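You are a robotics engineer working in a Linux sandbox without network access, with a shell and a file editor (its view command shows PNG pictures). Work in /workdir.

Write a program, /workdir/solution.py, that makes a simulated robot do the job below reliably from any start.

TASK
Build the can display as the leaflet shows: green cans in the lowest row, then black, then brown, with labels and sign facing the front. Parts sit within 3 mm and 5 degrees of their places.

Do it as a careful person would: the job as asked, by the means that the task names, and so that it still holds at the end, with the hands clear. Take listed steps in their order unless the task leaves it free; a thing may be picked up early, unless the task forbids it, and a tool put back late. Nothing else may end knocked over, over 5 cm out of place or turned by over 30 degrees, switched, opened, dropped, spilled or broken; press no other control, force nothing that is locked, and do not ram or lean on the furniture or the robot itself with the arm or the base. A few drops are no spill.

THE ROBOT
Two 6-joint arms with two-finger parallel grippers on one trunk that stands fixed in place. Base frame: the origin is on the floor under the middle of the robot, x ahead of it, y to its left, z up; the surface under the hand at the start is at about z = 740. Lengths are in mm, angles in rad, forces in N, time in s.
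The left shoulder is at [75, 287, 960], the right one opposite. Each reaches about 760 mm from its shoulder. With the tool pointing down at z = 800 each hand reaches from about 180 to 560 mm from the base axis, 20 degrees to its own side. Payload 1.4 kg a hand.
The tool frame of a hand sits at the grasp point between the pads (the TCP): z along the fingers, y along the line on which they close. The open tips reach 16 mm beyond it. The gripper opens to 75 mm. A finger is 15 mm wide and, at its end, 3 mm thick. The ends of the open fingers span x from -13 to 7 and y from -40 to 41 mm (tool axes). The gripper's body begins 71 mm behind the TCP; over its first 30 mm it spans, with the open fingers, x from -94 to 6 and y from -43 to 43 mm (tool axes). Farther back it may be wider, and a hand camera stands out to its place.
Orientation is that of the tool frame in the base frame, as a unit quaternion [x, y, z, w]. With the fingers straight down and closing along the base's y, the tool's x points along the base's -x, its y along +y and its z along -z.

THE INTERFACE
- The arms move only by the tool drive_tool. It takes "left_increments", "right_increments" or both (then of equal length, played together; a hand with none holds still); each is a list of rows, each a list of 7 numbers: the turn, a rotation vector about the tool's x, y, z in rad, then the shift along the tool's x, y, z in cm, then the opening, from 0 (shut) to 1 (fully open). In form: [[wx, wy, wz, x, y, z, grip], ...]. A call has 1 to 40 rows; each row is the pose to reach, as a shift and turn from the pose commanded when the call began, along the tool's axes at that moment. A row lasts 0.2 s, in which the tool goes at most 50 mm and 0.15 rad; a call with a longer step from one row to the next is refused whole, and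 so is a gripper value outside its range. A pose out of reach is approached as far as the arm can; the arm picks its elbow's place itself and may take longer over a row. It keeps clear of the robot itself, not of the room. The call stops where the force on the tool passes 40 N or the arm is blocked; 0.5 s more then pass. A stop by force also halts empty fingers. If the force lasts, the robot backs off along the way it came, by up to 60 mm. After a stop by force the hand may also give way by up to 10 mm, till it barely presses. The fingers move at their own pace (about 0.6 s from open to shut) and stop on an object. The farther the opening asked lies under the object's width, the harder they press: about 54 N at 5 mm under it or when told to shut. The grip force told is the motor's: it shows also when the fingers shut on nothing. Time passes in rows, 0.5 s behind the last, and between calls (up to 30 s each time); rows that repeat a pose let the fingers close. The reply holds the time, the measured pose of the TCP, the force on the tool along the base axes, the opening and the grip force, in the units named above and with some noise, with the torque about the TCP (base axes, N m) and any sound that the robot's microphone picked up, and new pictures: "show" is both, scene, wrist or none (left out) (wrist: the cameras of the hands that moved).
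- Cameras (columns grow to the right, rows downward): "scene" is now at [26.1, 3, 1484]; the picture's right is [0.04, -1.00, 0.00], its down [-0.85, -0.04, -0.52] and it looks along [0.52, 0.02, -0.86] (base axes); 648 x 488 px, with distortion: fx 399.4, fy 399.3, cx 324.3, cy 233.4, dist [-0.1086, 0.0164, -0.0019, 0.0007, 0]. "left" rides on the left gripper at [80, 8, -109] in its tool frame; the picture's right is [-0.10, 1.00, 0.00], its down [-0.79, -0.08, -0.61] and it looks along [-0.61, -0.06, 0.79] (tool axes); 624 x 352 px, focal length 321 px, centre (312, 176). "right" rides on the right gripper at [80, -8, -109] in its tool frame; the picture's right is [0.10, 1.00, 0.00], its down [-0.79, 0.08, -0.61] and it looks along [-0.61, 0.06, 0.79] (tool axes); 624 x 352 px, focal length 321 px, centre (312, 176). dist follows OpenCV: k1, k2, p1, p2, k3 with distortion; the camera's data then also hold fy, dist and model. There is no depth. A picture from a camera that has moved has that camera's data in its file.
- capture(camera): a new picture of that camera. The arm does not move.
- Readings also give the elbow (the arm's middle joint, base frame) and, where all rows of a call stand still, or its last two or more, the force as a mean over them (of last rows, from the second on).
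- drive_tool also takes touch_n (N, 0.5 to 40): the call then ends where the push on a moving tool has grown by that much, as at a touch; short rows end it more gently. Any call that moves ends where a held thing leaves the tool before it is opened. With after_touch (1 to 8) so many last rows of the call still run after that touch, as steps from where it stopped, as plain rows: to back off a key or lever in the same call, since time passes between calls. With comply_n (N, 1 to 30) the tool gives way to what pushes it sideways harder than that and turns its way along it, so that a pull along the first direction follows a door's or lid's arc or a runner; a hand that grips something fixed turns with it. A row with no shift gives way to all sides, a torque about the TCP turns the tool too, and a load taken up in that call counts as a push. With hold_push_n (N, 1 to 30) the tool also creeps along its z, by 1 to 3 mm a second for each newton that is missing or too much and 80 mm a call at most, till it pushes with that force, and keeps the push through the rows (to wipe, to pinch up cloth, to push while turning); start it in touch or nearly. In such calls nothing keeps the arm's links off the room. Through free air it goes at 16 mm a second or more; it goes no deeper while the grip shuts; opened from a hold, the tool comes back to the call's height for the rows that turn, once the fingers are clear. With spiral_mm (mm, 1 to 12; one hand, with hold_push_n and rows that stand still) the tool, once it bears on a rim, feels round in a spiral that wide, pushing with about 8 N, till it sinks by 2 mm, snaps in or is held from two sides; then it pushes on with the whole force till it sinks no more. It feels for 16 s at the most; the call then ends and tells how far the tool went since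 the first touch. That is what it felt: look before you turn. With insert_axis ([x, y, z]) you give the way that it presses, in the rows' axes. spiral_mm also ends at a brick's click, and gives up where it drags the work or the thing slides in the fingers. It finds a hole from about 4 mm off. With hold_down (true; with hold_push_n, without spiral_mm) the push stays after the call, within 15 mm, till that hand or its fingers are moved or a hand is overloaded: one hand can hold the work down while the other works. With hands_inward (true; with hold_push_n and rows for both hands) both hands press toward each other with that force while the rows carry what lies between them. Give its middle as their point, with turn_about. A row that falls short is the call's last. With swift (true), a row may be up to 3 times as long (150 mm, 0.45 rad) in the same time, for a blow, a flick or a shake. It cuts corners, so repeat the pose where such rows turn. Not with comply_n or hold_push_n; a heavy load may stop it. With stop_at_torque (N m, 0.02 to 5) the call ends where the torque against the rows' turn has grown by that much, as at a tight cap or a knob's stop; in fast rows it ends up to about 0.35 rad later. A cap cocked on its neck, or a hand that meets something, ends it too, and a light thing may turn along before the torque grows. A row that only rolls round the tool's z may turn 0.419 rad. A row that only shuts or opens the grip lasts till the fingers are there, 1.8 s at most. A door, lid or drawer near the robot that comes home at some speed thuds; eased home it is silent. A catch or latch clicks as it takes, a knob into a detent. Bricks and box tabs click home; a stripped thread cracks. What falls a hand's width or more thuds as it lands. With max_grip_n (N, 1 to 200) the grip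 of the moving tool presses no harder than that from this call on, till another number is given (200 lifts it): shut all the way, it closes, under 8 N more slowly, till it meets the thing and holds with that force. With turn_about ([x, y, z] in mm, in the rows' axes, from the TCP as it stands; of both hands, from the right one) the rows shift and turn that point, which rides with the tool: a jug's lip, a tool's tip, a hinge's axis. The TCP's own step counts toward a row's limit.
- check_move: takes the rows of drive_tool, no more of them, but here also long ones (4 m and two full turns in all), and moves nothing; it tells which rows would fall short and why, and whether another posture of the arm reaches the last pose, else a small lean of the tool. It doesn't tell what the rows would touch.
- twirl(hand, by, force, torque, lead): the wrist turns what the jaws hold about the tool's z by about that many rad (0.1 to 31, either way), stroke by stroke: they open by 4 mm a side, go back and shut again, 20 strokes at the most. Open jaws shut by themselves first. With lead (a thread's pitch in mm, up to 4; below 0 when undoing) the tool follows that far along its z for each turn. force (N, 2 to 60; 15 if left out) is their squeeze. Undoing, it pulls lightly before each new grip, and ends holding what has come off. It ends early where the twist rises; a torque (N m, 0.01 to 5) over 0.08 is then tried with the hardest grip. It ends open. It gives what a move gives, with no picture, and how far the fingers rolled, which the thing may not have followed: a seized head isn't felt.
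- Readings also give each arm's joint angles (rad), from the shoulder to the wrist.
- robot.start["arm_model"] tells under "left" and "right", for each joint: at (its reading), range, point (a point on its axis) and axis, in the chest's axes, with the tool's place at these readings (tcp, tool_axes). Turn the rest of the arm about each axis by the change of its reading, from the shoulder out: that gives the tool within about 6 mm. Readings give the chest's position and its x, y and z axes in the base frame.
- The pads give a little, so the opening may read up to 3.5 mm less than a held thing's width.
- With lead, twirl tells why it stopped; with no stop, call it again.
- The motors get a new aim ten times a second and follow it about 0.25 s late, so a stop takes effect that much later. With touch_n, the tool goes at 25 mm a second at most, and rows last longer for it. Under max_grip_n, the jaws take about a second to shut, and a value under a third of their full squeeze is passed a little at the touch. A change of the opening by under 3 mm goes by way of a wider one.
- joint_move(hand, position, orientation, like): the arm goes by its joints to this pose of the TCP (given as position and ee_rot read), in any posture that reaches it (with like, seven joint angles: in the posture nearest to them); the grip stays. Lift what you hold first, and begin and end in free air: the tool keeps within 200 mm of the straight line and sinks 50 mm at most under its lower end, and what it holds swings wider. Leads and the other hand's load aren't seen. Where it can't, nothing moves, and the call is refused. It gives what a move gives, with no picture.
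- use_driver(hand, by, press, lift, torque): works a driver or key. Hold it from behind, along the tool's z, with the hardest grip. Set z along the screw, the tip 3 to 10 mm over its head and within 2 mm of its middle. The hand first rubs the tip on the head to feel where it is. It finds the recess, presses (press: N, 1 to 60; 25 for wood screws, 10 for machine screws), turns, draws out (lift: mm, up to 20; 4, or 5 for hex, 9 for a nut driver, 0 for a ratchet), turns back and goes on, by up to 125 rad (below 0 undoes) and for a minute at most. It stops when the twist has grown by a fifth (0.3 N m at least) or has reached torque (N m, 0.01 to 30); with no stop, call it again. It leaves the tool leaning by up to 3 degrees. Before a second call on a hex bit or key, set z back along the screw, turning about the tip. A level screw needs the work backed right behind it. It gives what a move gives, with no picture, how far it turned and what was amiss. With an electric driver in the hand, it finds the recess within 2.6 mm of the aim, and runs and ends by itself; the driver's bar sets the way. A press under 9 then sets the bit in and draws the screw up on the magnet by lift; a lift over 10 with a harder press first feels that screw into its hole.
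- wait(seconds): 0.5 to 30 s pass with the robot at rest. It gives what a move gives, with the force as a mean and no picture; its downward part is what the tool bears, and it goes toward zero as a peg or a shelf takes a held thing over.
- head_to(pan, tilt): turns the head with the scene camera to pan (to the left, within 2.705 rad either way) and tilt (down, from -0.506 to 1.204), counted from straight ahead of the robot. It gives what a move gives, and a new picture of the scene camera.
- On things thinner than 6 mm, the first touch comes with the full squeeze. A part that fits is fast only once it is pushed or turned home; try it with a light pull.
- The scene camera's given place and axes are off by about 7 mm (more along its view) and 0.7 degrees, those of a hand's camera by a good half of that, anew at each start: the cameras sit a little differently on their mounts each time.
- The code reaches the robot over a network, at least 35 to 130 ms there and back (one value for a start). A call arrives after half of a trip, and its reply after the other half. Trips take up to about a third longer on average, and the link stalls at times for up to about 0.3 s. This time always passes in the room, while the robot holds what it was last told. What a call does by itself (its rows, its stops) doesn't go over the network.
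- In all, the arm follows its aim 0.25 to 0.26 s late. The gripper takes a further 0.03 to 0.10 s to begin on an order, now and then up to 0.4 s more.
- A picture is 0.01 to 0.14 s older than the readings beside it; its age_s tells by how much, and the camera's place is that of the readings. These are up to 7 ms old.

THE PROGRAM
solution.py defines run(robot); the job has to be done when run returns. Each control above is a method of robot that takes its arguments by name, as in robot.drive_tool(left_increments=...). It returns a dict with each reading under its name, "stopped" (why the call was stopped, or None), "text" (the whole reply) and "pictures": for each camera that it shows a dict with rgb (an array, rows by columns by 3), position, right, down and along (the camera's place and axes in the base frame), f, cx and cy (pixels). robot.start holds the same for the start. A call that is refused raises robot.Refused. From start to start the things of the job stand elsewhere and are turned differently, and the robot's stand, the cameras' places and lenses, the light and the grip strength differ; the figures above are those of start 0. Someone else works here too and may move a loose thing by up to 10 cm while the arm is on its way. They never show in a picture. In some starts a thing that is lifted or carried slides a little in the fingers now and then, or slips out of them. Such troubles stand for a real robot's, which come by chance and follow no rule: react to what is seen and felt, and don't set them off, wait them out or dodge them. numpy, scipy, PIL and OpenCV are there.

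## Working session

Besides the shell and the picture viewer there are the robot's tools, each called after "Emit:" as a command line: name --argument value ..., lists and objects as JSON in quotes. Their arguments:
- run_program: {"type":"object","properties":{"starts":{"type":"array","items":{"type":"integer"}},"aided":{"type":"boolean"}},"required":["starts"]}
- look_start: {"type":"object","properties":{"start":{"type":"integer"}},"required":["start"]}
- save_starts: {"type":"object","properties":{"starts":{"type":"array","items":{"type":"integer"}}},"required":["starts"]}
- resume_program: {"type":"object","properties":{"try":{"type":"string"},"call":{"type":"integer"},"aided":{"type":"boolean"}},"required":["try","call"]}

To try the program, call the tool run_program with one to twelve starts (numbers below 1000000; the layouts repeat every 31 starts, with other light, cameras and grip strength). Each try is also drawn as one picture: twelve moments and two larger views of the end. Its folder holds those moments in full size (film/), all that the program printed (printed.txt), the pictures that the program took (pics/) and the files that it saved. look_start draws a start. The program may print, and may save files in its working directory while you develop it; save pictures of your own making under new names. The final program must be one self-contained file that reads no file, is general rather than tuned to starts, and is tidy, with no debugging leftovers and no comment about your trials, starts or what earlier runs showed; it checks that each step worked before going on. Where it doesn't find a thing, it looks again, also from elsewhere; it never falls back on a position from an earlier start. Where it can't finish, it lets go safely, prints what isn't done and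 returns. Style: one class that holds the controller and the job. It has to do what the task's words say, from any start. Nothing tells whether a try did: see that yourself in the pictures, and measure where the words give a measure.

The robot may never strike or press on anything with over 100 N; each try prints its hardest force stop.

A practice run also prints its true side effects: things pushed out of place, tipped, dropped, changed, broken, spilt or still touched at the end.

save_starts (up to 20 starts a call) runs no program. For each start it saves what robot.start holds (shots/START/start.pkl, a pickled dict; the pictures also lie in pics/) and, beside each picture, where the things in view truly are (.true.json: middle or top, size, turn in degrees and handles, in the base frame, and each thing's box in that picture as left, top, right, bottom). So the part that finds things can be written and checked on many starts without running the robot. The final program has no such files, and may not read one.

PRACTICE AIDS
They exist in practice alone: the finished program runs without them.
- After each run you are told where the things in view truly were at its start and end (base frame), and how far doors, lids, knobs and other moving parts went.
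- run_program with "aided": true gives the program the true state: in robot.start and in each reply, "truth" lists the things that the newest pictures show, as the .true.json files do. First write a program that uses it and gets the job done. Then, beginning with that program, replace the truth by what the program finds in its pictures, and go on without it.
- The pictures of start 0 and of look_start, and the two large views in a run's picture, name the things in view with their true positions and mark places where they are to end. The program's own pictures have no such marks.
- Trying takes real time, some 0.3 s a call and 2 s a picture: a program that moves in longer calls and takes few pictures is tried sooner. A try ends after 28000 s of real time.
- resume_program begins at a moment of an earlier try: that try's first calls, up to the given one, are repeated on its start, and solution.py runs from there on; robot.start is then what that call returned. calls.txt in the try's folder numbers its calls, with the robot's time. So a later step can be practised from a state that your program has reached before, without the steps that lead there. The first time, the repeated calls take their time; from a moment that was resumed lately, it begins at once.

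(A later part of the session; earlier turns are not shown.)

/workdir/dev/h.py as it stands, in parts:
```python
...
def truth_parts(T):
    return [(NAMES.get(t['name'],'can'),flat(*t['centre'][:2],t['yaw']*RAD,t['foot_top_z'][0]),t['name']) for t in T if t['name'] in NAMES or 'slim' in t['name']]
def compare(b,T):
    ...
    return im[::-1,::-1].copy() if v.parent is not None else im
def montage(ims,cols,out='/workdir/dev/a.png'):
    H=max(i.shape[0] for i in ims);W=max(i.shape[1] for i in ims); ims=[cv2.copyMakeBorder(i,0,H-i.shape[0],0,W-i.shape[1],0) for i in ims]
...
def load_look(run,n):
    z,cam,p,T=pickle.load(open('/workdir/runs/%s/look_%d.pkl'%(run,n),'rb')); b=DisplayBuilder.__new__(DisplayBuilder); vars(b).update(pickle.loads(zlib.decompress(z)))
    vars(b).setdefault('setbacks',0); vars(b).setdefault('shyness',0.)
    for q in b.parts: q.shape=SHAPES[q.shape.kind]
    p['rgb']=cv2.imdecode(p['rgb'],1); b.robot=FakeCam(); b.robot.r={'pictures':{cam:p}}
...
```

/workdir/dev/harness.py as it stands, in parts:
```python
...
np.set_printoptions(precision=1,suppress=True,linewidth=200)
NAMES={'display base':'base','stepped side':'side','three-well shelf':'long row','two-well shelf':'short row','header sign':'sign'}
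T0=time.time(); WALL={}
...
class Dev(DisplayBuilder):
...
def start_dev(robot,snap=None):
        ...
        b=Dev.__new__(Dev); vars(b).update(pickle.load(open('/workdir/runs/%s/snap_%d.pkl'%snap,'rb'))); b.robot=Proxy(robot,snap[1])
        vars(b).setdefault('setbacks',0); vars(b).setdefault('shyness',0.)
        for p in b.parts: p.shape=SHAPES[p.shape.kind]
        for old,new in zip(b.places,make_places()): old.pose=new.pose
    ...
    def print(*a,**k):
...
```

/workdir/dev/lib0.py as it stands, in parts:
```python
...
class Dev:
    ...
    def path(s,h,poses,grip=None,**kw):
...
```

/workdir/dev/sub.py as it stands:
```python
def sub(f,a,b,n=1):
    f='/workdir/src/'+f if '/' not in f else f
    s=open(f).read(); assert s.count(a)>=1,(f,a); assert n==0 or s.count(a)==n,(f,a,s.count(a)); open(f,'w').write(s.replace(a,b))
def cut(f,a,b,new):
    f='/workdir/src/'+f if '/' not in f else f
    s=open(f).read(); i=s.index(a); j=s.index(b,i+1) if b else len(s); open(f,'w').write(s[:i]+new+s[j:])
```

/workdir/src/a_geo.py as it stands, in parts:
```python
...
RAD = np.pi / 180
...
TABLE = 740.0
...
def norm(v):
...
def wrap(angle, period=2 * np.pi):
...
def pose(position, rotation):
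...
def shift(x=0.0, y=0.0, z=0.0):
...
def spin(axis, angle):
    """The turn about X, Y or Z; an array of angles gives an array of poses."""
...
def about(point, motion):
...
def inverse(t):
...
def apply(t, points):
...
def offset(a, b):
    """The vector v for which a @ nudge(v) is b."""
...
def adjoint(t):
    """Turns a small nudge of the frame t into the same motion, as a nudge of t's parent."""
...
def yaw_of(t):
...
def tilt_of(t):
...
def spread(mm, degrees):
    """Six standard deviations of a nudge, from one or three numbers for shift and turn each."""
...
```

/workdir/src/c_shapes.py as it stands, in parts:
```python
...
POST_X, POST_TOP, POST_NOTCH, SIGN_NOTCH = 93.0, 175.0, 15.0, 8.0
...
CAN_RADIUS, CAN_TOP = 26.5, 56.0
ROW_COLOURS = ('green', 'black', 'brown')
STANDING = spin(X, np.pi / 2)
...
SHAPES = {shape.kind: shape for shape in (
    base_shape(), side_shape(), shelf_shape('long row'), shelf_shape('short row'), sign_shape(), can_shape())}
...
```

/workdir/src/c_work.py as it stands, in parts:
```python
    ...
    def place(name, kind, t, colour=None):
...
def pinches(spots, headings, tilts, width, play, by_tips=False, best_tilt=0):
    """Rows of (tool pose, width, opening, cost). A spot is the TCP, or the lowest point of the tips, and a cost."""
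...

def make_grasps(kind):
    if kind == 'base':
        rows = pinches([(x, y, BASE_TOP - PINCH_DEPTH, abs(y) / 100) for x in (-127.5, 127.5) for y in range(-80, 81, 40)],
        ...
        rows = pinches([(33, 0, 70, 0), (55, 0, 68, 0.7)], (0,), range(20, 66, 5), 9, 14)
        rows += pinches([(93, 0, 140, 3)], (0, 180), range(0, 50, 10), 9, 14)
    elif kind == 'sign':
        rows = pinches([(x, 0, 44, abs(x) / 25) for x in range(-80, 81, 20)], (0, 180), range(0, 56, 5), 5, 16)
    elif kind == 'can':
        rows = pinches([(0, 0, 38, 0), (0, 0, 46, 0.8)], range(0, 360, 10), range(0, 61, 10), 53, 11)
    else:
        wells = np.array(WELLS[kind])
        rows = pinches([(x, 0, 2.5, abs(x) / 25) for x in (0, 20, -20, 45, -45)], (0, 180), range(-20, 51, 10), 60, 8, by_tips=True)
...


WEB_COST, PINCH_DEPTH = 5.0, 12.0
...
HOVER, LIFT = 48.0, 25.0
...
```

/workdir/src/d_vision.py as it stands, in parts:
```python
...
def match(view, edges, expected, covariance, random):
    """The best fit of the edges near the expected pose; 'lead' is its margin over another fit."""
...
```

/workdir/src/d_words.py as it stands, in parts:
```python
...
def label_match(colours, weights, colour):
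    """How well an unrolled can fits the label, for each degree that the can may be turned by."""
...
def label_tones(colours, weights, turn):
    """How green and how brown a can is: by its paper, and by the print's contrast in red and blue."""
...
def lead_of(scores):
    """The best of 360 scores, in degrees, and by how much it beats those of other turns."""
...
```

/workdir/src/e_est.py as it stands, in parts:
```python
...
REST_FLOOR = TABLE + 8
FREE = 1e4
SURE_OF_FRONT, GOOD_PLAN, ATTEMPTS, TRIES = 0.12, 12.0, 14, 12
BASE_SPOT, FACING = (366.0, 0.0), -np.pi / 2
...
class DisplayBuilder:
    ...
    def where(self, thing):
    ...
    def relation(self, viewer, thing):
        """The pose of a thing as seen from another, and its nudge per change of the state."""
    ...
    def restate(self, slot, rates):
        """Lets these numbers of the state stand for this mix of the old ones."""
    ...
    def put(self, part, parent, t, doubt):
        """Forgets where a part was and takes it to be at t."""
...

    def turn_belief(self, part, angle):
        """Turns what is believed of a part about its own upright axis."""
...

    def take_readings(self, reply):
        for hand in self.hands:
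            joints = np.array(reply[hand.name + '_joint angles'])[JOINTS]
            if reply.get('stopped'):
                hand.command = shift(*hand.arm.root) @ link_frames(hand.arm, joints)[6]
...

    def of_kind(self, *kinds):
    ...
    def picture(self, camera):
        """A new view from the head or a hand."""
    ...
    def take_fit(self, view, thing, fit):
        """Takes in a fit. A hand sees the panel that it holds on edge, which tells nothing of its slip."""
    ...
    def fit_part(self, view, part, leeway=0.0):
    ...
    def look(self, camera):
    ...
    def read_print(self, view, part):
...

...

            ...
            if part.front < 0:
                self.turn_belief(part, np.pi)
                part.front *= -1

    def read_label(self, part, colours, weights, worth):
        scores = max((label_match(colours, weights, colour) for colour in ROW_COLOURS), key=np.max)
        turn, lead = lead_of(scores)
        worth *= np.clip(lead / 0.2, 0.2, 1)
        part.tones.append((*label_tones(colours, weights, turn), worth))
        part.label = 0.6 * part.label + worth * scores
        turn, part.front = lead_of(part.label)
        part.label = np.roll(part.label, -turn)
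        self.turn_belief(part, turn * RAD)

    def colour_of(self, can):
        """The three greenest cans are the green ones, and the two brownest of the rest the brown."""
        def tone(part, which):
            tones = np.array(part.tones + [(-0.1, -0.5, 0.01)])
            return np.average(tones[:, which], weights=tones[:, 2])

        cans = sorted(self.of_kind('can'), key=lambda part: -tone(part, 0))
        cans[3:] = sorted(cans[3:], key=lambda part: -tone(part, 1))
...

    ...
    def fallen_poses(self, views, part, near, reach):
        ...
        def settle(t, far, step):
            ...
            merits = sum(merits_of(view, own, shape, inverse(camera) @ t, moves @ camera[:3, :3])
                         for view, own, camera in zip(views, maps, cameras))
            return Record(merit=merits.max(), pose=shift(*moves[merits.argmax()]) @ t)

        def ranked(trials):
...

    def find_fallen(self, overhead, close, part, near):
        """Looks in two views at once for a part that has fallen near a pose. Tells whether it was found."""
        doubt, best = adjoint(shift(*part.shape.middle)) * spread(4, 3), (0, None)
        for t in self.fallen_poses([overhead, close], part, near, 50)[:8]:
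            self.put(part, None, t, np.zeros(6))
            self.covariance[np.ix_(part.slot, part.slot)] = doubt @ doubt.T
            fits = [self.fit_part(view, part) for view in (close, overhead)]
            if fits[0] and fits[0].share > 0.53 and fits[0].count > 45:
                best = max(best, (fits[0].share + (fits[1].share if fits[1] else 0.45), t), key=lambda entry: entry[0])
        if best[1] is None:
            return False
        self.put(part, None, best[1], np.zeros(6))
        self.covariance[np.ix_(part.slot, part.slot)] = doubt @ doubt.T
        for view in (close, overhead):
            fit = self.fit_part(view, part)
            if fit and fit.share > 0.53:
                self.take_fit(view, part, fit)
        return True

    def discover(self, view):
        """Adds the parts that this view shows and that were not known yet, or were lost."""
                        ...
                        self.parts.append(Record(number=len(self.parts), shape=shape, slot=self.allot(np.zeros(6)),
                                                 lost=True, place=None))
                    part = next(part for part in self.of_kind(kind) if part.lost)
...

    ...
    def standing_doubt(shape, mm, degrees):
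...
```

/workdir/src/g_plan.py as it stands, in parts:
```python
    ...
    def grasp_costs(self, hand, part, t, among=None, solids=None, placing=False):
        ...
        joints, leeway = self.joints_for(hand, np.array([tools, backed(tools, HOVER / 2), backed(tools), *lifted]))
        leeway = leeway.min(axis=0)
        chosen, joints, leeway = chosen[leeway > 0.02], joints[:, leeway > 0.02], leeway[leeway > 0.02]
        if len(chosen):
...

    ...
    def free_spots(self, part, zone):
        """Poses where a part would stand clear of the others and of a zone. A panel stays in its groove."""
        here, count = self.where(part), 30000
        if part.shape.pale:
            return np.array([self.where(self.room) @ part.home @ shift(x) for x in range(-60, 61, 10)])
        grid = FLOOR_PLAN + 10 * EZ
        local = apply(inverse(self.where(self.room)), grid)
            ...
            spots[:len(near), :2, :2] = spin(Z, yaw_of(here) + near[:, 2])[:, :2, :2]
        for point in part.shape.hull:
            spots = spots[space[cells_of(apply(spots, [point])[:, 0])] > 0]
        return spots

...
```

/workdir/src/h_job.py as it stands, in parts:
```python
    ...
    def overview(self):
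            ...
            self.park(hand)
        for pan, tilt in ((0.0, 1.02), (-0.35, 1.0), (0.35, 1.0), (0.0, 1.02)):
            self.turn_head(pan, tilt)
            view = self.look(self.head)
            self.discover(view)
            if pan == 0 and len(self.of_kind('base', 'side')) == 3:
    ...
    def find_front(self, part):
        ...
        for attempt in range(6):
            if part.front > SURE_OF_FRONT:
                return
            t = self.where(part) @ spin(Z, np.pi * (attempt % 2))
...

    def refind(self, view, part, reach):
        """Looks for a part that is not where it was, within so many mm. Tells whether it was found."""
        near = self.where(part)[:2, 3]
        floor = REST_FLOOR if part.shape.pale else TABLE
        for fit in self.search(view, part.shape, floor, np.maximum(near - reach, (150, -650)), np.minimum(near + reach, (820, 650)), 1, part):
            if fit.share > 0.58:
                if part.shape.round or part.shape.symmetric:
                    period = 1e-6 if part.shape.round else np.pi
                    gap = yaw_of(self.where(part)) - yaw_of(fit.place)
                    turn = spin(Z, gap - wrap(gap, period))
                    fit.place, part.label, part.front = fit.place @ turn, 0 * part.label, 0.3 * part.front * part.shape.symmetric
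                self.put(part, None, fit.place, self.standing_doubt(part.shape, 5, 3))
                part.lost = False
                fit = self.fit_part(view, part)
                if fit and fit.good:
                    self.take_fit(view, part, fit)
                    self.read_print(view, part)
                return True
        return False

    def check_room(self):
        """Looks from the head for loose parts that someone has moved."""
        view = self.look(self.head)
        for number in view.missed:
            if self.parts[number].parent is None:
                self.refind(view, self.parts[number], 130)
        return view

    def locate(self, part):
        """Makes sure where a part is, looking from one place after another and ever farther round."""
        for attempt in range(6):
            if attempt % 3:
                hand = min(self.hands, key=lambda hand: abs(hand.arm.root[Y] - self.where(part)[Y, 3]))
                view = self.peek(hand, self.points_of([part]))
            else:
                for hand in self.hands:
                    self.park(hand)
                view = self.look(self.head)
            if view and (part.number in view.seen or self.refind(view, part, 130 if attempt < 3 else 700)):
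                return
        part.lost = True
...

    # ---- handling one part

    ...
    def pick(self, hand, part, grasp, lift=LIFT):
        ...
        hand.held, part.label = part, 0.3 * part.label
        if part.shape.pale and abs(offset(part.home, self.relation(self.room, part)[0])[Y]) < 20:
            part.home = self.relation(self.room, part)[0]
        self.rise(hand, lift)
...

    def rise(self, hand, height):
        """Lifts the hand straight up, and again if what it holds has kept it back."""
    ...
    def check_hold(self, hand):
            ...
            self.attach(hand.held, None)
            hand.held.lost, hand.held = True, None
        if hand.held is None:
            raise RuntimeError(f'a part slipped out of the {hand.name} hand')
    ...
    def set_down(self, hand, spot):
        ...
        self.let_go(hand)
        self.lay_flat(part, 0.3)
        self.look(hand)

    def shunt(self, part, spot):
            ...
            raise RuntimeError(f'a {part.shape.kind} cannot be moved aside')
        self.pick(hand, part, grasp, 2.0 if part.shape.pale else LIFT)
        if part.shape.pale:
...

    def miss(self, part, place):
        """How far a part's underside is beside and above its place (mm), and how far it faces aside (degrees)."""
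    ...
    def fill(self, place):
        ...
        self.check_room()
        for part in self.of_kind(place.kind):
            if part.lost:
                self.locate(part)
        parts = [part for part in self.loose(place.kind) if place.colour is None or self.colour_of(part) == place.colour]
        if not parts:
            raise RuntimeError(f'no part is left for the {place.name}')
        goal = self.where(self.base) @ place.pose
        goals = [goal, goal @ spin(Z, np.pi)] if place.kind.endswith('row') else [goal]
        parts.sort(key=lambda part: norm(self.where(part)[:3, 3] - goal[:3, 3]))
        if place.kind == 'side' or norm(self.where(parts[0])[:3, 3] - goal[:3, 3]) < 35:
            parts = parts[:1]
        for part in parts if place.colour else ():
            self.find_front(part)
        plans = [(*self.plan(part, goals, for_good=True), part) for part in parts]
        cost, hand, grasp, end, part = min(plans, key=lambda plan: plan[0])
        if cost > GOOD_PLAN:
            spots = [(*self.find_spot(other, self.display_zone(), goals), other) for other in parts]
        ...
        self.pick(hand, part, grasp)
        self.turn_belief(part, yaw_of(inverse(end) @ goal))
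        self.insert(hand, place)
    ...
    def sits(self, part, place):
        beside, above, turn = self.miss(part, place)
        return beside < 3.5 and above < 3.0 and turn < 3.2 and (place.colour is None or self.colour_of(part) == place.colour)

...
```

```bash
cd /workdir; cat > /tmp/e1.py <<'EOF'
import sys; sys.path.insert(0,'/workdir/dev')
from sub import *
# ---- grasps
sub('c_work.py','''def make_grasps(kind):
''','''def flat_pinches(x, heights, headings, tilts, width, half):
    """Pinches across the edges of a panel that lies on either face."""
    return [(spin(X, face * np.pi / 2) @ tool, *rest) for face in (1, -1) for tool, *rest in pinches(
        [(x, face * z, tips - half, AWKWARD - tips / 4) for z in heights for tips in (1.5, 3.5)], headings, tilts, width, 10, by_tips=True)]


def make_grasps(kind):
''')
sub('c_work.py','''range(0, 50, 10), 9, 14)
''','''range(0, 50, 10), 9, 14)
        rows += flat_pinches(POST_X, (115, 140), (90, -90), (-40, -30, -20, 20, 30, 40), 24, 4.5)
''')
sub('c_work.py','''range(0, 56, 5), 5, 16)
''','''range(0, 56, 5), 5, 16)
        rows += flat_pinches(0, (30,), (0, 180), range(-20, 51, 10), 60, 2.5)
''')
sub('c_work.py','''range(0, 61, 10), 53, 11)
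''','''range(0, 61, 10), 53, 11)
        rows += pinches([(0, 0, 36, WEB_COST)], range(0, 360, 10), (-50, -40), 53, 11)
''')
sub('c_work.py','AWKWARD - tips / 4','4.0 - tips / 4')
# ---- planning
sub('g_plan.py','''        leeway = leeway.min(axis=0)
''','''        leeway = leeway.min(axis=0) - part.shape.round * (np.abs(tools[:, Z, Y]) > 0.2)
''')
sub('g_plan.py','''        """Poses where a part would stand clear of the others and of a zone. A panel stays in its groove."""
''','''        """Poses where a part would stand clear of the others and of a zone.

        A panel belongs in its groove. A can that stands on its head is laid on its side first.
        """
''')
sub('g_plan.py','''        for point in part.shape.hull:
''','''        if part.top < 0 and tilt_of(here) < TOPPLED:
            spots = spots @ shift(z=CAN_RADIUS) @ STANDING @ spin(Z, self.random.uniform(-np.pi, np.pi, count))
        for point in part.shape.hull:
''')
sub('e_est.py','''FREE = 1e4
''','''FREE, TOPPLED = 1e4, 45 * RAD
''')
sub('e_est.py','''                                                 lost=True, place=None))''','''                                                 lost=True, fallen=False, top=FREE, place=None))''')
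cut('e_est.py','    def read_label(','    def colour_of','''    def read_label(self, part, colours, weights, worth):
        """Learns a can's colour, where its label's front is and, after a fall, which end is its top."""
        scores, upended = (max((label_match(colours[::way, ::way], weights[::way, ::way], colour) for colour in ROW_COLOURS), key=np.max)
                           for way in (1, -1))
        part.top += worth * (scores.max() - upended.max())
        if part.top < 0 and part.parent is None and tilt_of(part.pose) > TOPPLED:
            part.top, part.label, part.front = -part.top, 0 * part.label, 0.0
            return self.turn_belief(part, about(part.shape.middle, spin(X, np.pi)))
        turn, lead = lead_of(scores)
        worth *= np.clip(lead / 0.2, 0.2, 1)
        part.tones.append((*label_tones(colours, weights, turn), worth))
        part.label = 0.6 * part.label + worth * scores
        turn, part.front = lead_of(part.label)
        part.label = np.roll(part.label, -turn)
        self.turn_belief(part, spin(Z, turn * RAD))

''')
cut('e_est.py','    def turn_belief(','    def take_readings','''    def turn_belief(self, part, turn):
        """Turns what is believed of a part into a pose in which it has the same outline."""
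        part.pose = part.pose @ turn
        self.restate(part.slot, adjoint(inverse(turn)) @ np.eye(len(self.state))[part.slot])

''')
sub('e_est.py','self.turn_belief(part, np.pi)','self.turn_belief(part, spin(Z, np.pi))')
sub('h_job.py','self.turn_belief(part, yaw_of(inverse(end) @ goal))','self.turn_belief(part, inverse(end) @ goal)')
cut('e_est.py','    def find_fallen(','    def discover','''    def find_fallen(self, overhead, close, part, near):
        """Looks in two views at once for a part that has fallen near a pose. Gives its best share of hits there, and that pose."""
        best = (0.0, near)
        for t in self.fallen_poses([overhead, close], part, near, 50)[:8]:
            self.suppose(part, t)
            fits = [self.fit_part(view, part) for view in (close, overhead)]
            if fits[0] and fits[0].count > 45:
                best = max(best, ((2 * fits[0].share + (fits[1].share if fits[1] else 0.45)) / 3, t), key=lambda entry: entry[0])
        return best

    def suppose(self, part, t):
        """Takes a fallen part to lie about at t."""
        doubt = adjoint(shift(*part.shape.middle)) * spread(4, 3)
        self.put(part, None, t, np.zeros(6))
        self.covariance[np.ix_(part.slot, part.slot)] = doubt @ doubt.T

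''')
sub('dev/../dev/h.py'.replace('dev/../dev','/workdir/dev'),"for q in b.parts: q.shape=SHAPES[q.shape.kind]","for q in b.parts: q.shape=SHAPES[q.shape.kind]; vars(q).setdefault('fallen',False); vars(q).setdefault('top',FREE)")
sub('/workdir/dev/harness.py',"for p in b.parts: p.shape=SHAPES[p.shape.kind]","for p in b.parts: p.shape=SHAPES[p.shape.kind]; vars(p).setdefault('fallen',False); vars(p).setdefault('top',FREE)")
sub('/workdir/dev/harness.py',"vars(b).setdefault('setbacks',0);","vars(b).setdefault('backdrop',None); vars(b).setdefault('setbacks',0);")
EOF
python3 /tmp/e1.py
cat > dev/fl.py <<'EOF'
import sys,re; sys.path.insert(0,'/workdir/dev')
from h import *
ims=[]; kinds=sys.argv[1]
for s in map(int,sys.argv[2:]):
    run='034_start%d'%s; L=open('runs/%s/log.txt'%run).read(); found={}
    n0=[n for n in range(3,12) if os.path.exists('runs/%s/look_%d.pkl'%(run,n)) and load_look(run,n)[1].name=='scene'][-1]
    b,c,T=load_look(run,n0); back=b.picture(c).image
    for name,n,tr,m in re.findall(r'HEAD (\w+) (\d+)\n.*TRUTH (.*)\n(?:.*look.*\n)*.*WRIST \w+ (\d+)',L):
        tr=eval(tr); b,c,T=load_look(run,int(n)); k=int(re.sub(r'\D','',name)); p=b.parts[k]; b.backdrop=back
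        def prep(b):
            b.backdrop=back
            for j,t in found.items(): b.put(b.parts[j],None,t,spread(3,2)); b.parts[j].lost=False
        prep(b); ov=b.look(c); base=[t for t in T if t['name']=='display base']; off=(b.where(b.base)[:3,3]-base[0]['centre'])*(1,1,0)
        if not re.match(kinds,name): continue
        w=p.shape.boxes.reshape(-1,3); mid=(w.min(0)+w.max(0))/2; last=b.where(p)
        def err(t): return '%.0f/%.0f'%(norm(apply(t,mid)-off-tr['centre']),tilt_of(t)/RAD)
        t0=time.time(); hints=[]
        for t in b.fallen_poses([ov],p,b.where(p),250 if p.shape.round else 130):
            if all(norm(apply(t,mid)-apply(o,mid))>50 for o in hints): hints.append(t)
        hint=min(hints[:4],key=lambda t:norm(apply(t,mid)-off-tr['centre']))
        b2,c2,T=load_look(run,int(m)); prep(b2); cl=b2.look(c2); p=b2.parts[k]; ov.solids=cl.solids
        wrong=[b2.find_fallen(ov,cl,p,t) for t in [*hints[:4],shift(0,90)@hint,shift(0,-90)@hint] if norm(apply(t,mid)-off-tr['centre'])>80]
        sh,t=b2.find_fallen(ov,cl,p,hint); b2.suppose(p,t)
        for v in (cl,ov):
            f=b2.fit_part(v,p)
            if f and f.share>.5: b2.take_fit(v,p,f)
        top=''
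        if p.shape.round:
            p.top=0; b2.read_print(cl,p); top='top %.2f front %.2f'%(p.top,p.front)
        print(s,name,'tilt',tr['tilt'],'went %.0f'%norm((apply(last,mid)-off-tr['centre'])[:2]),'hints',*map(err,hints[:4]),'=>',err(b2.where(p)),'%.2f'%sh,'wrong',*['%.2f'%a for a,t in wrong if a and norm(apply(t,mid)-off-tr['centre'])>15],top,flush=True)
        if sh>.53: found[k]=b2.where(p)
EOF
(OMP_NUM_THREADS=1 python3 dev/fl.py . 1 3 4 6 > /tmp/fl1.txt 2>&1 &) ; OMP_NUM_THREADS=1 timeout 570 python3 dev/fl.py . 8 9 10 24 > /tmp/fl2.txt 2>&1; cat /tmp/fl1.txt /tmp/fl2.txt
```

```text
1 side4 tilt 0 went 19 hints 7/4 83/2 157/97 86/17 => 2/0 0.77 wrong 0.47 0.34 0.63 0.38 0.32 
1 can7 tilt 0 went 57 hints 2/1 319/91 277/92 308/81 => 2/0 0.85 wrong 0.26 0.31 0.34 top 0.00 front 0.97
1 can10 tilt 0 went 73 hints 243/6 1/1 197/92 205/91 => 5/2 0.76 wrong 0.35 0.36 0.38 0.39 top 0.72 front 0.61
1 long1 tilt 4 went 65 hints 2/6 => 1/4 0.88 wrong 0.65 0.59 
1 sign6 tilt 10 went 20 hints 23/27 168/79 70/44 53/85 => 42/9 0.70 wrong 0.37 0.23 
1 can12 tilt 90 went 57 hints 76/99 3/101 208/82 61/100 => 1/89 0.72 wrong 0.56 0.33 0.45 top 0.15 front 0.12
3 side5 tilt 72 went 112 hints 8/72 118/20 => 3/73 0.79 wrong 0.52 0.48 
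3 can10 tilt 0 went 111 hints 155/86 132/3 249/97 257/97 => 131/2 0.80 wrong 0.22 0.81 0.34 0.32 top 0.34 front 0.47
3 long1 tilt 11 went 75 hints 1/12 166/7 => 2/11 0.86 wrong 0.30 0.62 0.60 
3 sign6 tilt 90 went 48 hints 9/107 194/8 166/64 187/68 => 6/89 0.80 wrong 0.47 0.42 0.42 0.45 0.43 
3 can12 tilt 90 went 140 hints 287/88 4/83 364/94 353/92 => 3/90 0.76 wrong 0.36 0.24 top 0.30 front 0.00
4 side4 tilt 90 went 24 hints 3/92 => 1/90 0.84 wrong 0.44 0.33 
4 can7 tilt 0 went 69 hints 2/0 318/91 128/82 274/97 => 3/3 0.78 wrong 0.36 0.43 0.40 0.44 0.27 top 0.20 front 0.78
4 can10 tilt 90 went 75 hints 321/84 14/80 141/9 72/90 => 3/89 0.73 wrong 0.31 0.34 0.46 top 0.61 front 0.27
4 long1 tilt 25 went 49 hints 3/17 68/29 => 3/14 0.75 wrong 0.55 0.57 
4 sign6 tilt 90 went 45 hints 28/10 189/17 186/90 78/94 => 2/92 0.93 wrong 0.42 0.42 0.35 
4 can12 tilt 0 went 64 hints 346/84 5/95 56/86 236/87 => 2/1 0.80 wrong 0.33 0.28 top 0.50 front 0.62
6 side4 tilt 90 went 48 hints 10/89 => 1/90 0.80 wrong 0.74 
6 can7 tilt 90 went 203 hints 2/84 462/87 438/87 444/90 => 3/89 0.72 wrong 0.29 0.47 top 0.44 front 0.00
6 can10 tilt 90 went 101 hints 2/89 347/83 126/82 185/91 => 1/91 0.77 wrong 0.42 0.55 0.39 0.37 top 0.48 front 0.00
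6 long1 tilt 10 went 65 hints 3/8 => 1/10 0.84 wrong 0.64 0.57 
8 side4 tilt 91 went 152 hints 52/91 => 52/91 0.79 wrong 0.40 
8 can10 tilt 90 went 95 hints 224/88 50/94 279/93 326/89 => 8/89 0.67 wrong 0.20 0.31 0.29 0.42 top 0.13 front 0.00
8 long1 tilt 0 went 58 hints 6/4 => 2/0 0.87 wrong 0.53 0.52 
8 sign6 tilt 44 went 48 hints 177/86 194/86 171/83 5/48 => 2/44 0.86 wrong 0.41 0.34 0.41 0.46 0.60 
8 can12 tilt 90 went 160 hints 438/88 12/95 59/86 335/100 => 3/91 0.70 wrong 0.27 0.32 top 0.56 front 0.00
9 side4 tilt 90 went 86 hints 7/89 => 2/90 0.77 wrong 0.43 
9 sign6 tilt 84 went 119 hints 21/79 70/7 257/18 213/9 => 6/83 0.83 wrong 0.55 0.51 0.50 
9 can7 tilt 90 went 126 hints 260/87 7/91 353/87 155/94 => 9/91 0.77 wrong 0.50 0.24 0.63 top 0.71 front 0.64
9 can10 tilt 0 went 81 hints 237/109 9/4 180/95 280/103 => 4/0 0.82 wrong 0.33 0.31 0.28 0.35 0.37 top 0.42 front 0.46
9 long1 tilt 4 went 9 hints 5/5 => 2/4 0.86 wrong 0.62 0.54 
9 can12 tilt 0 went 62 hints 261/94 256/3 71/7 56/96 => 4/2 0.72 wrong 0.30 top 0.82 front 0.12
10 side4 tilt 90 went 33 hints 4/93 => 0/90 0.87 wrong 0.37 0.39 
10 sign6 tilt 0 went 82 hints 51/30 13/15 171/10 => 8/4 0.72 wrong 0.59 0.50 0.44 
10 can7 tilt 0 went 40 hints 280/85 5/5 221/87 53/89 => 3/4 0.76 wrong 0.48 0.45 0.54 0.47 top 0.00 front 0.06
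10 can10 tilt 90 went 124 hints 306/89 84/98 374/85 101/4 => 78/1 0.47 wrong 0.40 0.25 0.46 0.46 top -0.09 front 0.11
10 long1 tilt 26 went 41 hints 4/17 => 4/25 0.82 wrong 0.52 0.52 
10 can12 tilt 180 went 145 hints 3/6 64/80 => 2/1 0.72 wrong 0.45 0.44 top -0.16 front 0.04
24 side4 tilt 90 went 71 hints 1/93 => 1/90 0.85 wrong 0.30 0.34 
24 sign6 tilt 0 went 49 hints 13/21 81/100 91/101 131/93 => 43/90 0.70 wrong 0.48 0.51 0.52 0.21 
24 can7 tilt 90 went 161 hints 394/82 412/84 6/94 201/96 => 5/85 0.61 wrong 0.42 0.41 0.48 top 0.61 front 0.00
24 can10 tilt 90 went 135 hints 4/84 186/89 50/87 165/1 => 9/90 0.77 wrong 0.37 0.44 0.40 top 0.20 front 0.00
24 long1 tilt 7 went 84 hints 2/8 78/13 => 1/7 0.88 wrong 0.67 0.61 
24 can12 tilt 0 went 56 hints 366/88 238/85 5/90 337/90 => 4/0 0.78 wrong 0.31 0.33 0.34 top 0.63 front 1.03
```

```bash
cd /workdir; cat > /tmp/e2.py <<'EOF'
import sys; sys.path.insert(0,'/workdir/dev')
from sub import *
sub('e_est.py','''                         for view, own, camera in zip(views, maps, cameras))
''','''                         for view, own, camera in zip(views, maps, cameras))
            merits -= PRIOR * norm((apply(t, shape.middle) + moves - middle)[:, :2])
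''')
EOF
python3 /tmp/e2.py
cat > dev/fh.py <<'EOF'
import sys,re; sys.path.insert(0,'/workdir/dev')
import h
from h import *
for s in map(int,sys.argv[1:]):
    run='034_start%d'%s; L=open('runs/%s/log.txt'%run).read()
    n0=[n for n in range(3,12) if os.path.exists('runs/%s/look_%d.pkl'%(run,n)) and load_look(run,n)[1].name=='scene'][-1]
    b,c,T=load_look(run,n0); back=b.picture(c).image; old=[]
    for name,n,tr in re.findall(r'HEAD (\w+) (\d+)\n.*TRUTH (.*)\n',L):
        if name[:3]!='can': continue
        tr=eval(tr); b,c,T=load_look(run,int(n)); k=int(re.sub(r'\D','',name)); p=b.parts[k]; b.backdrop=back
        ov=b.look(c); base=[t for t in T if t['name']=='display base']; off=(b.where(b.base)[:3,3]-base[0]['centre'])*(1,1,0); mid=p.shape.middle; o=[]
        for h.PRIOR in (0,1e-4,3e-4):
            hints=[]
            for t in b.fallen_poses([ov],p,b.where(p),250):
                if all(norm(apply(t,mid)-apply(x,mid))>50 for x in hints) and all(norm(apply(t,mid)-off-x)>30 for x in old): hints.append(t)
            e=[norm(apply(t,mid)-off-tr['centre']) for t in hints]
            o.append('%s/%d'%(next((i for i,x in enumerate(e) if x<55),'-'),len(e)))
        old.append(tr['centre']); print(s,name,*o,flush=True)
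EOF
(OMP_NUM_THREADS=1 python3 dev/fh.py 1 3 4 6 > /tmp/fl1.txt 2>&1 &) ; OMP_NUM_THREADS=1 timeout 500 python3 dev/fh.py 8 9 10 24 > /tmp/fl2.txt 2>&1; sleep 5; cat /tmp/fl1.txt /tmp/fl2.txt
```

```text
1 can7 0/2 0/2 0/2
1 can10 1/3 1/2 0/3
1 can12 1/5 1/4 1/3
3 can10 6/8 5/8 2/10
3 can12 1/6 1/8 0/9
4 can7 0/4 0/4 0/2
4 can10 1/4 1/5 0/4
4 can12 1/4 1/3 0/3
6 can7 0/7 0/7 0/7
6 can10 1/7 1/5 0/5
6 can12 -/3 -/2 -/4
8 can10 1/6 1/7 2/8
8 can12 2/9 1/10 0/9
9 can7 1/6 1/7 1/6
9 can10 0/4 0/5 0/3
9 can12 -/6 4/7 2/5
10 can7 1/5 0/6 0/2
10 can10 -/8 -/8 -/6
10 can12 0/3 0/2 0/3
24 can7 2/11 1/10 0/10
24 can10 0/7 0/9 0/7
24 can12 2/5 1/5 0/2
```

```bash
cd /workdir; sed -i 's/PRIOR \* norm/3e-4 * norm/' src/e_est.py; cat > dev/fu.py <<'EOF'
import sys,re; sys.path.insert(0,'/workdir/dev')
from h import *
for s in map(int,sys.argv[1:]):
    run='034_start%d'%s; L=open('runs/%s/log.txt'%run).read(); old=[]
    for name,n,tr,m in re.findall(r'HEAD (\w+) (\d+)\n.*TRUTH (.*)\n(?:.*look.*\n)*.*WRIST \w+ (\d+)',L):
        tr=eval(tr); k=int(re.sub(r'\D','',name)); o=[]
        for nn in (n,m):
            b,c,T=load_look(run,int(nn)); p=b.parts[k]; v=b.look(c); base=[t for t in T if t['name']=='display base']
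            if nn==n: off=(b.where(b.base)[:3,3]-base[0]['centre'])*(1,1,0); near=b.where(p)[:2,3]
            w=p.shape.boxes.reshape(-1,3); mid=(w.min(0)+w.max(0))/2
            F=b.search(v,p.shape,REST_FLOOR if p.shape.pale else TABLE,np.maximum(near-130,(150,-650)),np.minimum(near+130,(820,650)),1,p)
            o+=['%.2f@%.0f'%(f.share,norm(apply(f.place,mid)-off-tr['centre'])) for f in F if f.share>.5]+['|']
        print(s,name,'tilt',tr['tilt'],'z',tr['foot_top_z'][0],*o,flush=True)
EOF
(OMP_NUM_THREADS=1 python3 dev/fu.py 1 3 4 6 > /tmp/fl1.txt 2>&1 &) ; OMP_NUM_THREADS=1 timeout 500 python3 dev/fu.py 8 9 10 24 > /tmp/fl2.txt 2>&1; sleep 5; cat /tmp/fl1.txt /tmp/fl2.txt
```

```text
1 side4 tilt 0 z 765.0 | |
1 can7 tilt 0 z 740.0 0.86@3 | 0.76@3 |
1 can10 tilt 0 z 740.0 0.71@3 | 0.75@1 |
1 long1 tilt 4 z 751.0 | |
1 sign6 tilt 10 z 744.0 0.78@6 0.73@14 0.76@34 0.68@18 0.74@49 0.62@35 0.56@57 | 0.55@8 0.54@19 0.53@31 |
1 can12 tilt 90 z 755.0 | |
3 side5 tilt 72 z 765.0 | |
3 can10 tilt 0 z 740.0 0.62@134 0.51@262 | 0.85@134 |
3 long1 tilt 11 z 740.0 | |
3 sign6 tilt 90 z 740.0 0.57@39 0.57@46 | |
3 can12 tilt 90 z 730.0 | |
4 side4 tilt 90 z 765.0 | |
4 can7 tilt 0 z 740.0 0.77@1 | 0.73@5 |
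4 can10 tilt 90 z 729.0 0.80@110 | |
4 long1 tilt 25 z 740.0 | 0.56@78 |
4 sign6 tilt 90 z 760.0 | 0.53@78 |
4 can12 tilt 0 z 740.0 0.59@1 0.60@21 | 0.86@1 |
6 side4 tilt 90 z 765.0 | |
6 can7 tilt 90 z 738.0 | |
6 can10 tilt 90 z 735.0 | |
6 long1 tilt 10 z 740.0 | |
6 sign6 tilt 0 z 748.0 0.75@2 0.67@24 0.55@34 0.51@54 | 0.77@1 0.71@18 0.55@66 0.65@31 0.59@46 0.54@81 |
6 can12 tilt 90 z 735.0 0.64@218 0.74@208 | |
8 side4 tilt 91 z 756.0 | |
8 can10 tilt 90 z 731.0 | |
8 long1 tilt 0 z 740.0 0.69@3 | 0.94@3 0.82@15 0.57@75 0.55@78 |
8 sign6 tilt 44 z 747.0 0.61@16 0.57@37 0.52@20 | 0.62@28 0.62@24 0.57@29 0.51@42 |
8 can12 tilt 90 z 734.0 | |
9 side4 tilt 90 z 765.0 | |
9 sign6 tilt 84 z 715.0 0.55@133 | |
9 can7 tilt 90 z 729.0 | |
9 can10 tilt 0 z 760.0 0.66@24 | 0.58@36 |
9 long1 tilt 4 z 752.0 | |
9 can12 tilt 0 z 740.0 0.57@4 | |
10 side4 tilt 90 z 765.0 | |
10 sign6 tilt 0 z 740.0 0.88@11 0.84@15 0.65@48 0.60@63 0.57@51 0.56@80 | 0.63@14 0.57@20 |
10 can7 tilt 0 z 740.0 0.81@3 | 0.75@5 |
10 can10 tilt 90 z 736.0 | |
10 long1 tilt 26 z 740.0 | |
10 can12 tilt 180 z 740.0 0.73@1 | 0.68@8 |
24 side4 tilt 90 z 765.0 | |
24 sign6 tilt 0 z 748.0 0.72@2 0.71@13 0.51@60 0.56@30 0.51@78 | 0.77@3 0.91@20 0.63@40 0.92@45 0.61@55 0.56@78 0.76@75 0.75@80 |
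24 can7 tilt 90 z 730.0 | |
24 can10 tilt 90 z 737.0 | |
24 long1 tilt 7 z 740.0 | |
24 can12 tilt 0 z 740.0 0.66@4 | 0.81@4 |
```

```bash
cd /workdir; cat > /tmp/e3.py <<'EOF'
import sys; sys.path.insert(0,'/workdir/dev')
from sub import *
sub('e_est.py','''    def find_fallen(self, overhead, close, part, near):
        """Looks in two views at once for a part that has fallen near a pose. Gives its best share of hits there, and that pose."""''',
'''    def find_fallen(self, overhead, close, part, near, reach):
        """Looks in two views at once for a part that has fallen near a pose. Gives the best share of hits, and where."""''')
sub('e_est.py','part, near, 50)[:8]','part, near, reach)[:8]')
sub('h_job.py','''            if part.front > SURE_OF_FRONT:
''','''            if part.front > SURE_OF_FRONT and part.top > SURE_OF_TOP:
''')
sub('e_est.py','SURE_OF_FRONT, GOOD_PLAN, ATTEMPTS, TRIES = 0.12, 12.0, 14, 12','SURE_OF_FRONT, SURE_OF_TOP, GOOD_PLAN, ATTEMPTS, TRIES = 0.12, 0.5, 12.0, 14, 12')
cut('h_job.py','    def refind(','    # ---- handling one part','''    def refind(self, view, part, reach):
        """Looks for a part that stands elsewhere than it did, within so many mm. Tells whether it was found."""
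        near = self.where(part)[:2, 3]
        low, high = np.maximum(near - reach, (150, -650)), np.minimum(near + reach, (820, 650))
        for fit in self.search(view, part.shape, REST_FLOOR if part.shape.pale else TABLE, low, high, 1, part):
            if fit.share > (0.68 if part.fallen else 0.58):
                gap = yaw_of(self.where(part)) - yaw_of(fit.place)
                turn = spin(Z, (gap - wrap(gap, np.pi)) * part.shape.symmetric)
                self.put(part, None, fit.place @ turn, self.standing_doubt(part.shape, 5, 3))
                self.take_up(part)
                fit = self.fit_part(view, part)
                if fit and fit.good:
                    self.take_fit(view, part, fit)
                    self.read_print(view, part)
                return True
        return False

    def take_up(self, part):
        """Keeps track again of a part that has moved, and trusts less what was read on it."""
        part.lost, part.misses, part.label = False, 0, 0 * part.label
        part.front *= 0.3 * part.shape.symmetric
        part.tones = [(green, brown, 0.3 * worth) for green, brown, worth in part.tones]

    def lose(self, part):
        """Takes a part to have fallen, any way up."""
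        part.lost = part.fallen = True
        part.front, part.top = 0.0, 0.1 if part.shape.round else FREE

    def check_room(self):
        """Looks from the head for loose parts that have fallen or that someone has moved."""
        for part in self.parts:
            if part.lost:
                self.locate(part)
        view = self.look(self.head)
        missed = [self.parts[number] for number in view.missed if self.parts[number].parent is None]
        for part in [part for part in missed if not self.refind(view, part, 130) and part.misses > 1]:
            self.locate(part)
        return view

    def overhead(self):
        """The head's view with both arms out of the way."""
        for hand in self.hands:
            self.park(hand)
        return self.look(self.head)

    def close_up(self, part, t):
        """The nearer hand's view of the room that a part takes at t, if it can get one."""
        hand = self.left if t[Y, 3] > 0 else self.right
        self.park(self.other(hand))
        return self.peek(hand, apply(t, part.shape.hull[::3]))

    def locate(self, part):
        """Makes sure where a part is, looking from one place after another and ever farther round."""
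        for attempt in range(2 * part.lost if part.fallen else 6):
            view = self.close_up(part, self.where(part)) if attempt % 3 else self.overhead()
            if view and (part.number in view.seen or self.refind(view, part, 130 if attempt < 3 else 700)):
                return
        if part is self.base or not self.recover(part):
            raise RuntimeError(f'a {part.shape.kind} is not to be found')

    def recover(self, part):
        """Looks for a part that may have fallen: the head gives hints, and a hand looks closer at each."""
        self.lose(part)
        overhead, last, hints, best = self.overhead(), self.where(part), [], (0.58, None)
        for t in self.fallen_poses([overhead], part, last, 250 if part.shape.round else 130):
            if all(norm(apply(t - other, part.shape.middle)) > 50 for other, _ in hints):
                hints.append((t, 50))
        for hint, reach in hints[:3] + [(shift(*self.random.normal(0, (50, 50, 0))) @ last, 130)]:
            close = self.close_up(part, hint)
            if close:
                best = max(best, self.find_fallen(overhead, close, part, hint, reach), key=lambda entry: entry[0])
                part.pose = last
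            if best[0] > 0.75:
                break
        if best[1] is not None:
            self.suppose(part, best[1])
            self.take_up(part)
            self.close_up(part, best[1])
        return not part.lost

''')
sub('h_job.py','''            hand.held.lost, hand.held = True, None
''','''            self.lose(hand.held)
            hand.held = None
''')
sub('h_job.py','''        if part.shape.pale and abs(offset(part.home, self.relation(self.room, part)[0])[Y]) < 20:
''','''        if self.in_groove(part):
''')
sub('h_job.py','''    def rise(self, hand, height):''','''    def in_groove(self, part):
        t = self.relation(self.room, part)[0]
        return part.shape.pale and abs(offset(part.home, t)[Y]) < 20 and tilt_of(t) < 15 * RAD

    def rise(self, hand, height):''')
sub('h_job.py','''        self.lay_flat(part, 0.3)
''','''        if tilt_of(spot) < TOPPLED:
            self.lay_flat(part, 0.3)
''')
cut('h_job.py','        self.pick(hand, part, grasp, 2.0 if','    def miss(','''        sliding = self.in_groove(part)
        self.pick(hand, part, grasp, 2.0 if sliding else LIFT)
        if sliding:
            self.glide(hand, [shift(z=z) @ spot @ inverse(part.pose) for z in (2, -1)], free=False)
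            self.let_go(hand)
            self.look(hand)
        elif part.shape.pale:
            part.home = inverse(self.where(self.room)) @ spot
            self.free_hands()
        else:
            self.set_down(hand, spot)

''')
cut('h_job.py','''        for part in self.of_kind(place.kind):
            if part.lost:''','        plans = [','''        parts = [part for part in self.loose(place.kind) if place.colour is None or self.colour_of(part) == place.colour]
        if not parts:
            raise RuntimeError(f'no part is left for the {place.name}')
        goal = self.where(self.base) @ place.pose
        goals = [goal, goal @ spin(Z, np.pi)] if place.kind.endswith('row') else [goal]
        parts.sort(key=lambda part: (not part.fallen, norm(self.where(part)[:3, 3] - goal[:3, 3])))
        if place.kind == 'side' or parts[0].fallen or norm(self.where(parts[0])[:3, 3] - goal[:3, 3]) < 35:
            parts = parts[:1]
        for part in parts if place.kind in ('sign', 'can') else ():
            self.find_front(part)
        if place.kind == 'can' and (parts[0].top < 0 or tilt_of(self.where(parts[0])) > TOPPLED):
            goals = []
''')
sub('h_job.py','''        return beside < 3.5 and above < 3.0 and turn < 3.2 and (place.colour is None or self.colour_of(part) == place.colour)''',
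'''        right = place.colour is None or (self.colour_of(part) == place.colour and part.top > 0)
        return right and beside < 3.5 and above < 3.0 and turn < 3.2''')
sub('h_job.py','''        for hand in self.hands:
            self.park(hand)
        for pan, tilt in''','''        for pan, tilt in''')
sub('h_job.py','''            view = self.look(self.head)
            self.discover(view)''','''            view = self.overhead()
            self.discover(view)''')
EOF
python3 /tmp/e3.py; cat dev/fake.py | head -70; grep -n "def overview" -A16 src/h_job.py
```

```text
exec(open('/workdir/dev/h.py').read())
import traceback
ALL=pickle.load(open('dev/layouts.pkl','rb')); ROOMS=pickle.load(open('dev/rooms.pkl','rb')); COL={'corn':'green','hot':'black','sweet pepper':'brown'}
def nm(p): return '%s%d'%(p.shape.kind[:2],p.number)
class Fk(DisplayBuilder):
    def __init__(s,n):
        R=Record(Refused=KeyError,start=pickle.load(open('shots/%d/start.pkl'%n,'rb'))); super().__init__(R); s.log=[]; s.rows=0; s.looks=0; s.target=None
        s.covariance*=0.001
        for k,t,name in truth_parts(ALL[n]):
            sh=SHAPES[k]; p=Record(number=len(s.parts),shape=sh,parent=None,pose=t,lost=False,slot=s.allot(np.zeros(6)),place=None,front=1.0,tones=[],label=np.zeros(360),share=1,hits=5,misses=0,col=([v for a,v in COL.items() if a in name]+[None])[0]); s.parts.append(p)
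        s.base,=s.of_kind('base'); [setattr(pl,'parent',s.base) for pl in s.places]; global find_room; find_room=lambda v,c:ROOMS[n]
        s.map_room(Record(parent=None,pose=shift(),slot=s.head.slot))
        for h in s.hands:
            tool = shift(240, 360 * h.side, 1080) @ spin(Z, 0.3 * h.side) @ spin(Y, -0.6) @ DOWN; h.joints=h.aim=s.joints_for(h,tool)[0]
    def colour_of(s,p): return p.col
    def look(s,c): s.looks+=1; return Record(seen=[p.number for p in s.parts],missed=[],odd=[])
    def aims_for(s,h,path,wrench=None): return path
    def follow(s,h,path,free=True,**k): s.drive(h,np.array(path))
    def drive(s,h,aims,grips=None,**k):
        s.rows+=len(aims)+3; h.joints=h.aim=np.clip(aims[-1],*h.arm.limits.T)
        if grips: h.grip=grips[-1]; h.opening=h.grip if h.grip>0 else s.target
    def reach_for(s,h,p,g):
        s.target=GRASPS[p.shape.kind].widths[g]; s.log.append('%s:%s/%.0f'%(h.name[0].upper(),nm(p),180-tilt_of(GRASPS[p.shape.kind].tools[g])/RAD)); super().reach_for(h,p,g)
    def shunt(s,p,spot): s.log.append('[shunt(%.0f,%.0f)>(%.0f,%.0f)'%(*s.where(p)[:2,3],*spot[:2,3])); super().shunt(p,spot); s.log[-1]+=']'
    def drag(s,h,g,way): s.log.append('drag(%.0f,%.0f,%.0f)'%(*way[-1][:2,3],yaw_of(way[-1])/RAD)); super().drag(h,g,way)
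    def work_in(s,h,pl,stray): s.glide(h,[s.where(pl.parent)@pl.pose@t@inverse(h.held.pose) for ph in WAYS_IN[pl.kind].phases for t in ph.poses]); return True
    def line_up(s,*a): pass
    def take_post(s,*a): pass
    def miss(s,p,pl):
        m=super().miss(p,pl); return (0,0,0) if m[0]<8 else m
    def plan(s,p,goals,for_good):
        r=super().plan(p,goals,for_good); s.cost=r[0]; return r
    def pick(s,h,p,g,*a): super().pick(h,p,g,*a); s.log[-1]+='$%.0f'%s.plan_cost
    def plan(s,p,goals,for_good):
        r=super().plan(p,goals,for_good); p.cost=r[0]; return r
    @property
    def plan_cost(s): return [h.held for h in s.hands if h.held is not None][0].cost
def print_(*a): B.log.append('!'+' '.join(map(str,a[1:]))+'!')
def top(b,k=.45):
    im=np.full((int(700*k),int(1300*k),3),255,np.uint8)
    def P(p): return np.round(np.c_[650-p[:,1],850-p[:,0]]*k).astype(np.int32)
    def sol(S,c):
        for t,h,r in S:
            if r: cv2.circle(im,tuple(P(t[None,:3,3])[0].tolist()),int(h[0]*k),c,1)
            else: cv2.polylines(im,[P(apply(t,[(h[0]*a,h[1]*c_,0) for a,c_ in((1,1),(1,-1),(-1,-1),(-1,1))]))],True,c,1)
    sol(b.in_room(b.room.solids+b.room.rest),(150,150,150)); cv2.polylines(im,[P(np.array([(b.room.front,-700),(b.room.front,b.room.left),(900,b.room.left)]))],False,(200,150,100),1)
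    for p in b.parts: sol(b.solids([p]),{'can':(0,150,0),'base':(0,0,255)}.get(p.shape.kind,(200,0,0)))
    return im
if __name__=='__main__':
  upto=int(sys.argv[1]); ims=[]; _p=print
  for n in (map(int,sys.argv[2:]) if len(sys.argv)>2 else range(31)):
    B=b=Fk(n); t0=time.time(); print=print_; i0=top(b)
    try:
        b.persist(b.set_base)
        for pl in b.places[:upto]: b.log.append('|'); b.persist(b.fill,pl)
        r='OK'
    except Exception as e: r='FAIL '+(str(e) if isinstance(e,TimeoutError) else traceback.format_exc())
    print=_p; L=[x for i,x in enumerate(b.log) if i==0 or x!=b.log[i-1]]
    print(n,r,'%.0fs cpu, %d s, %d looks:'%(time.time()-t0,b.rows*.2,b.looks),*L,flush=True); im=top(b); cv2.putText(im,str(n),(5,20),0,.7,(0,0,0),2); ims.append(im)
  montage(ims,3 if len(ims)<13 else 4,'dev/a%s.png'%(sys.argv[2] if len(sys.argv)>2 else ''))
4:    def overview(self):
5-        """Finds the room and the parts from the head. Tells whether the base and its sides are among them."""
6-        for pan, tilt in ((0.0, 1.02), (-0.35, 1.0), (0.35, 1.0), (0.0, 1.02)):
7-            self.turn_head(pan, tilt)
8-            view = self.overhead()
9-            self.discover(view)
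10-            if pan == 0 and len(self.of_kind('base', 'side')) == 3:
11-                self.map_room(view)
12-                self.base, = self.of_kind('base')
13-                for place in self.places:
14-                    place.parent = self.base
15-                self.backdrop = self.look(self.head).image
16-                return True
17-        return False
18-
19-    def survey(self, hand, *kinds):
20-        """Looks at parts through a hand's camera, which also calibrates the arm. Tells whether all are found."""
```

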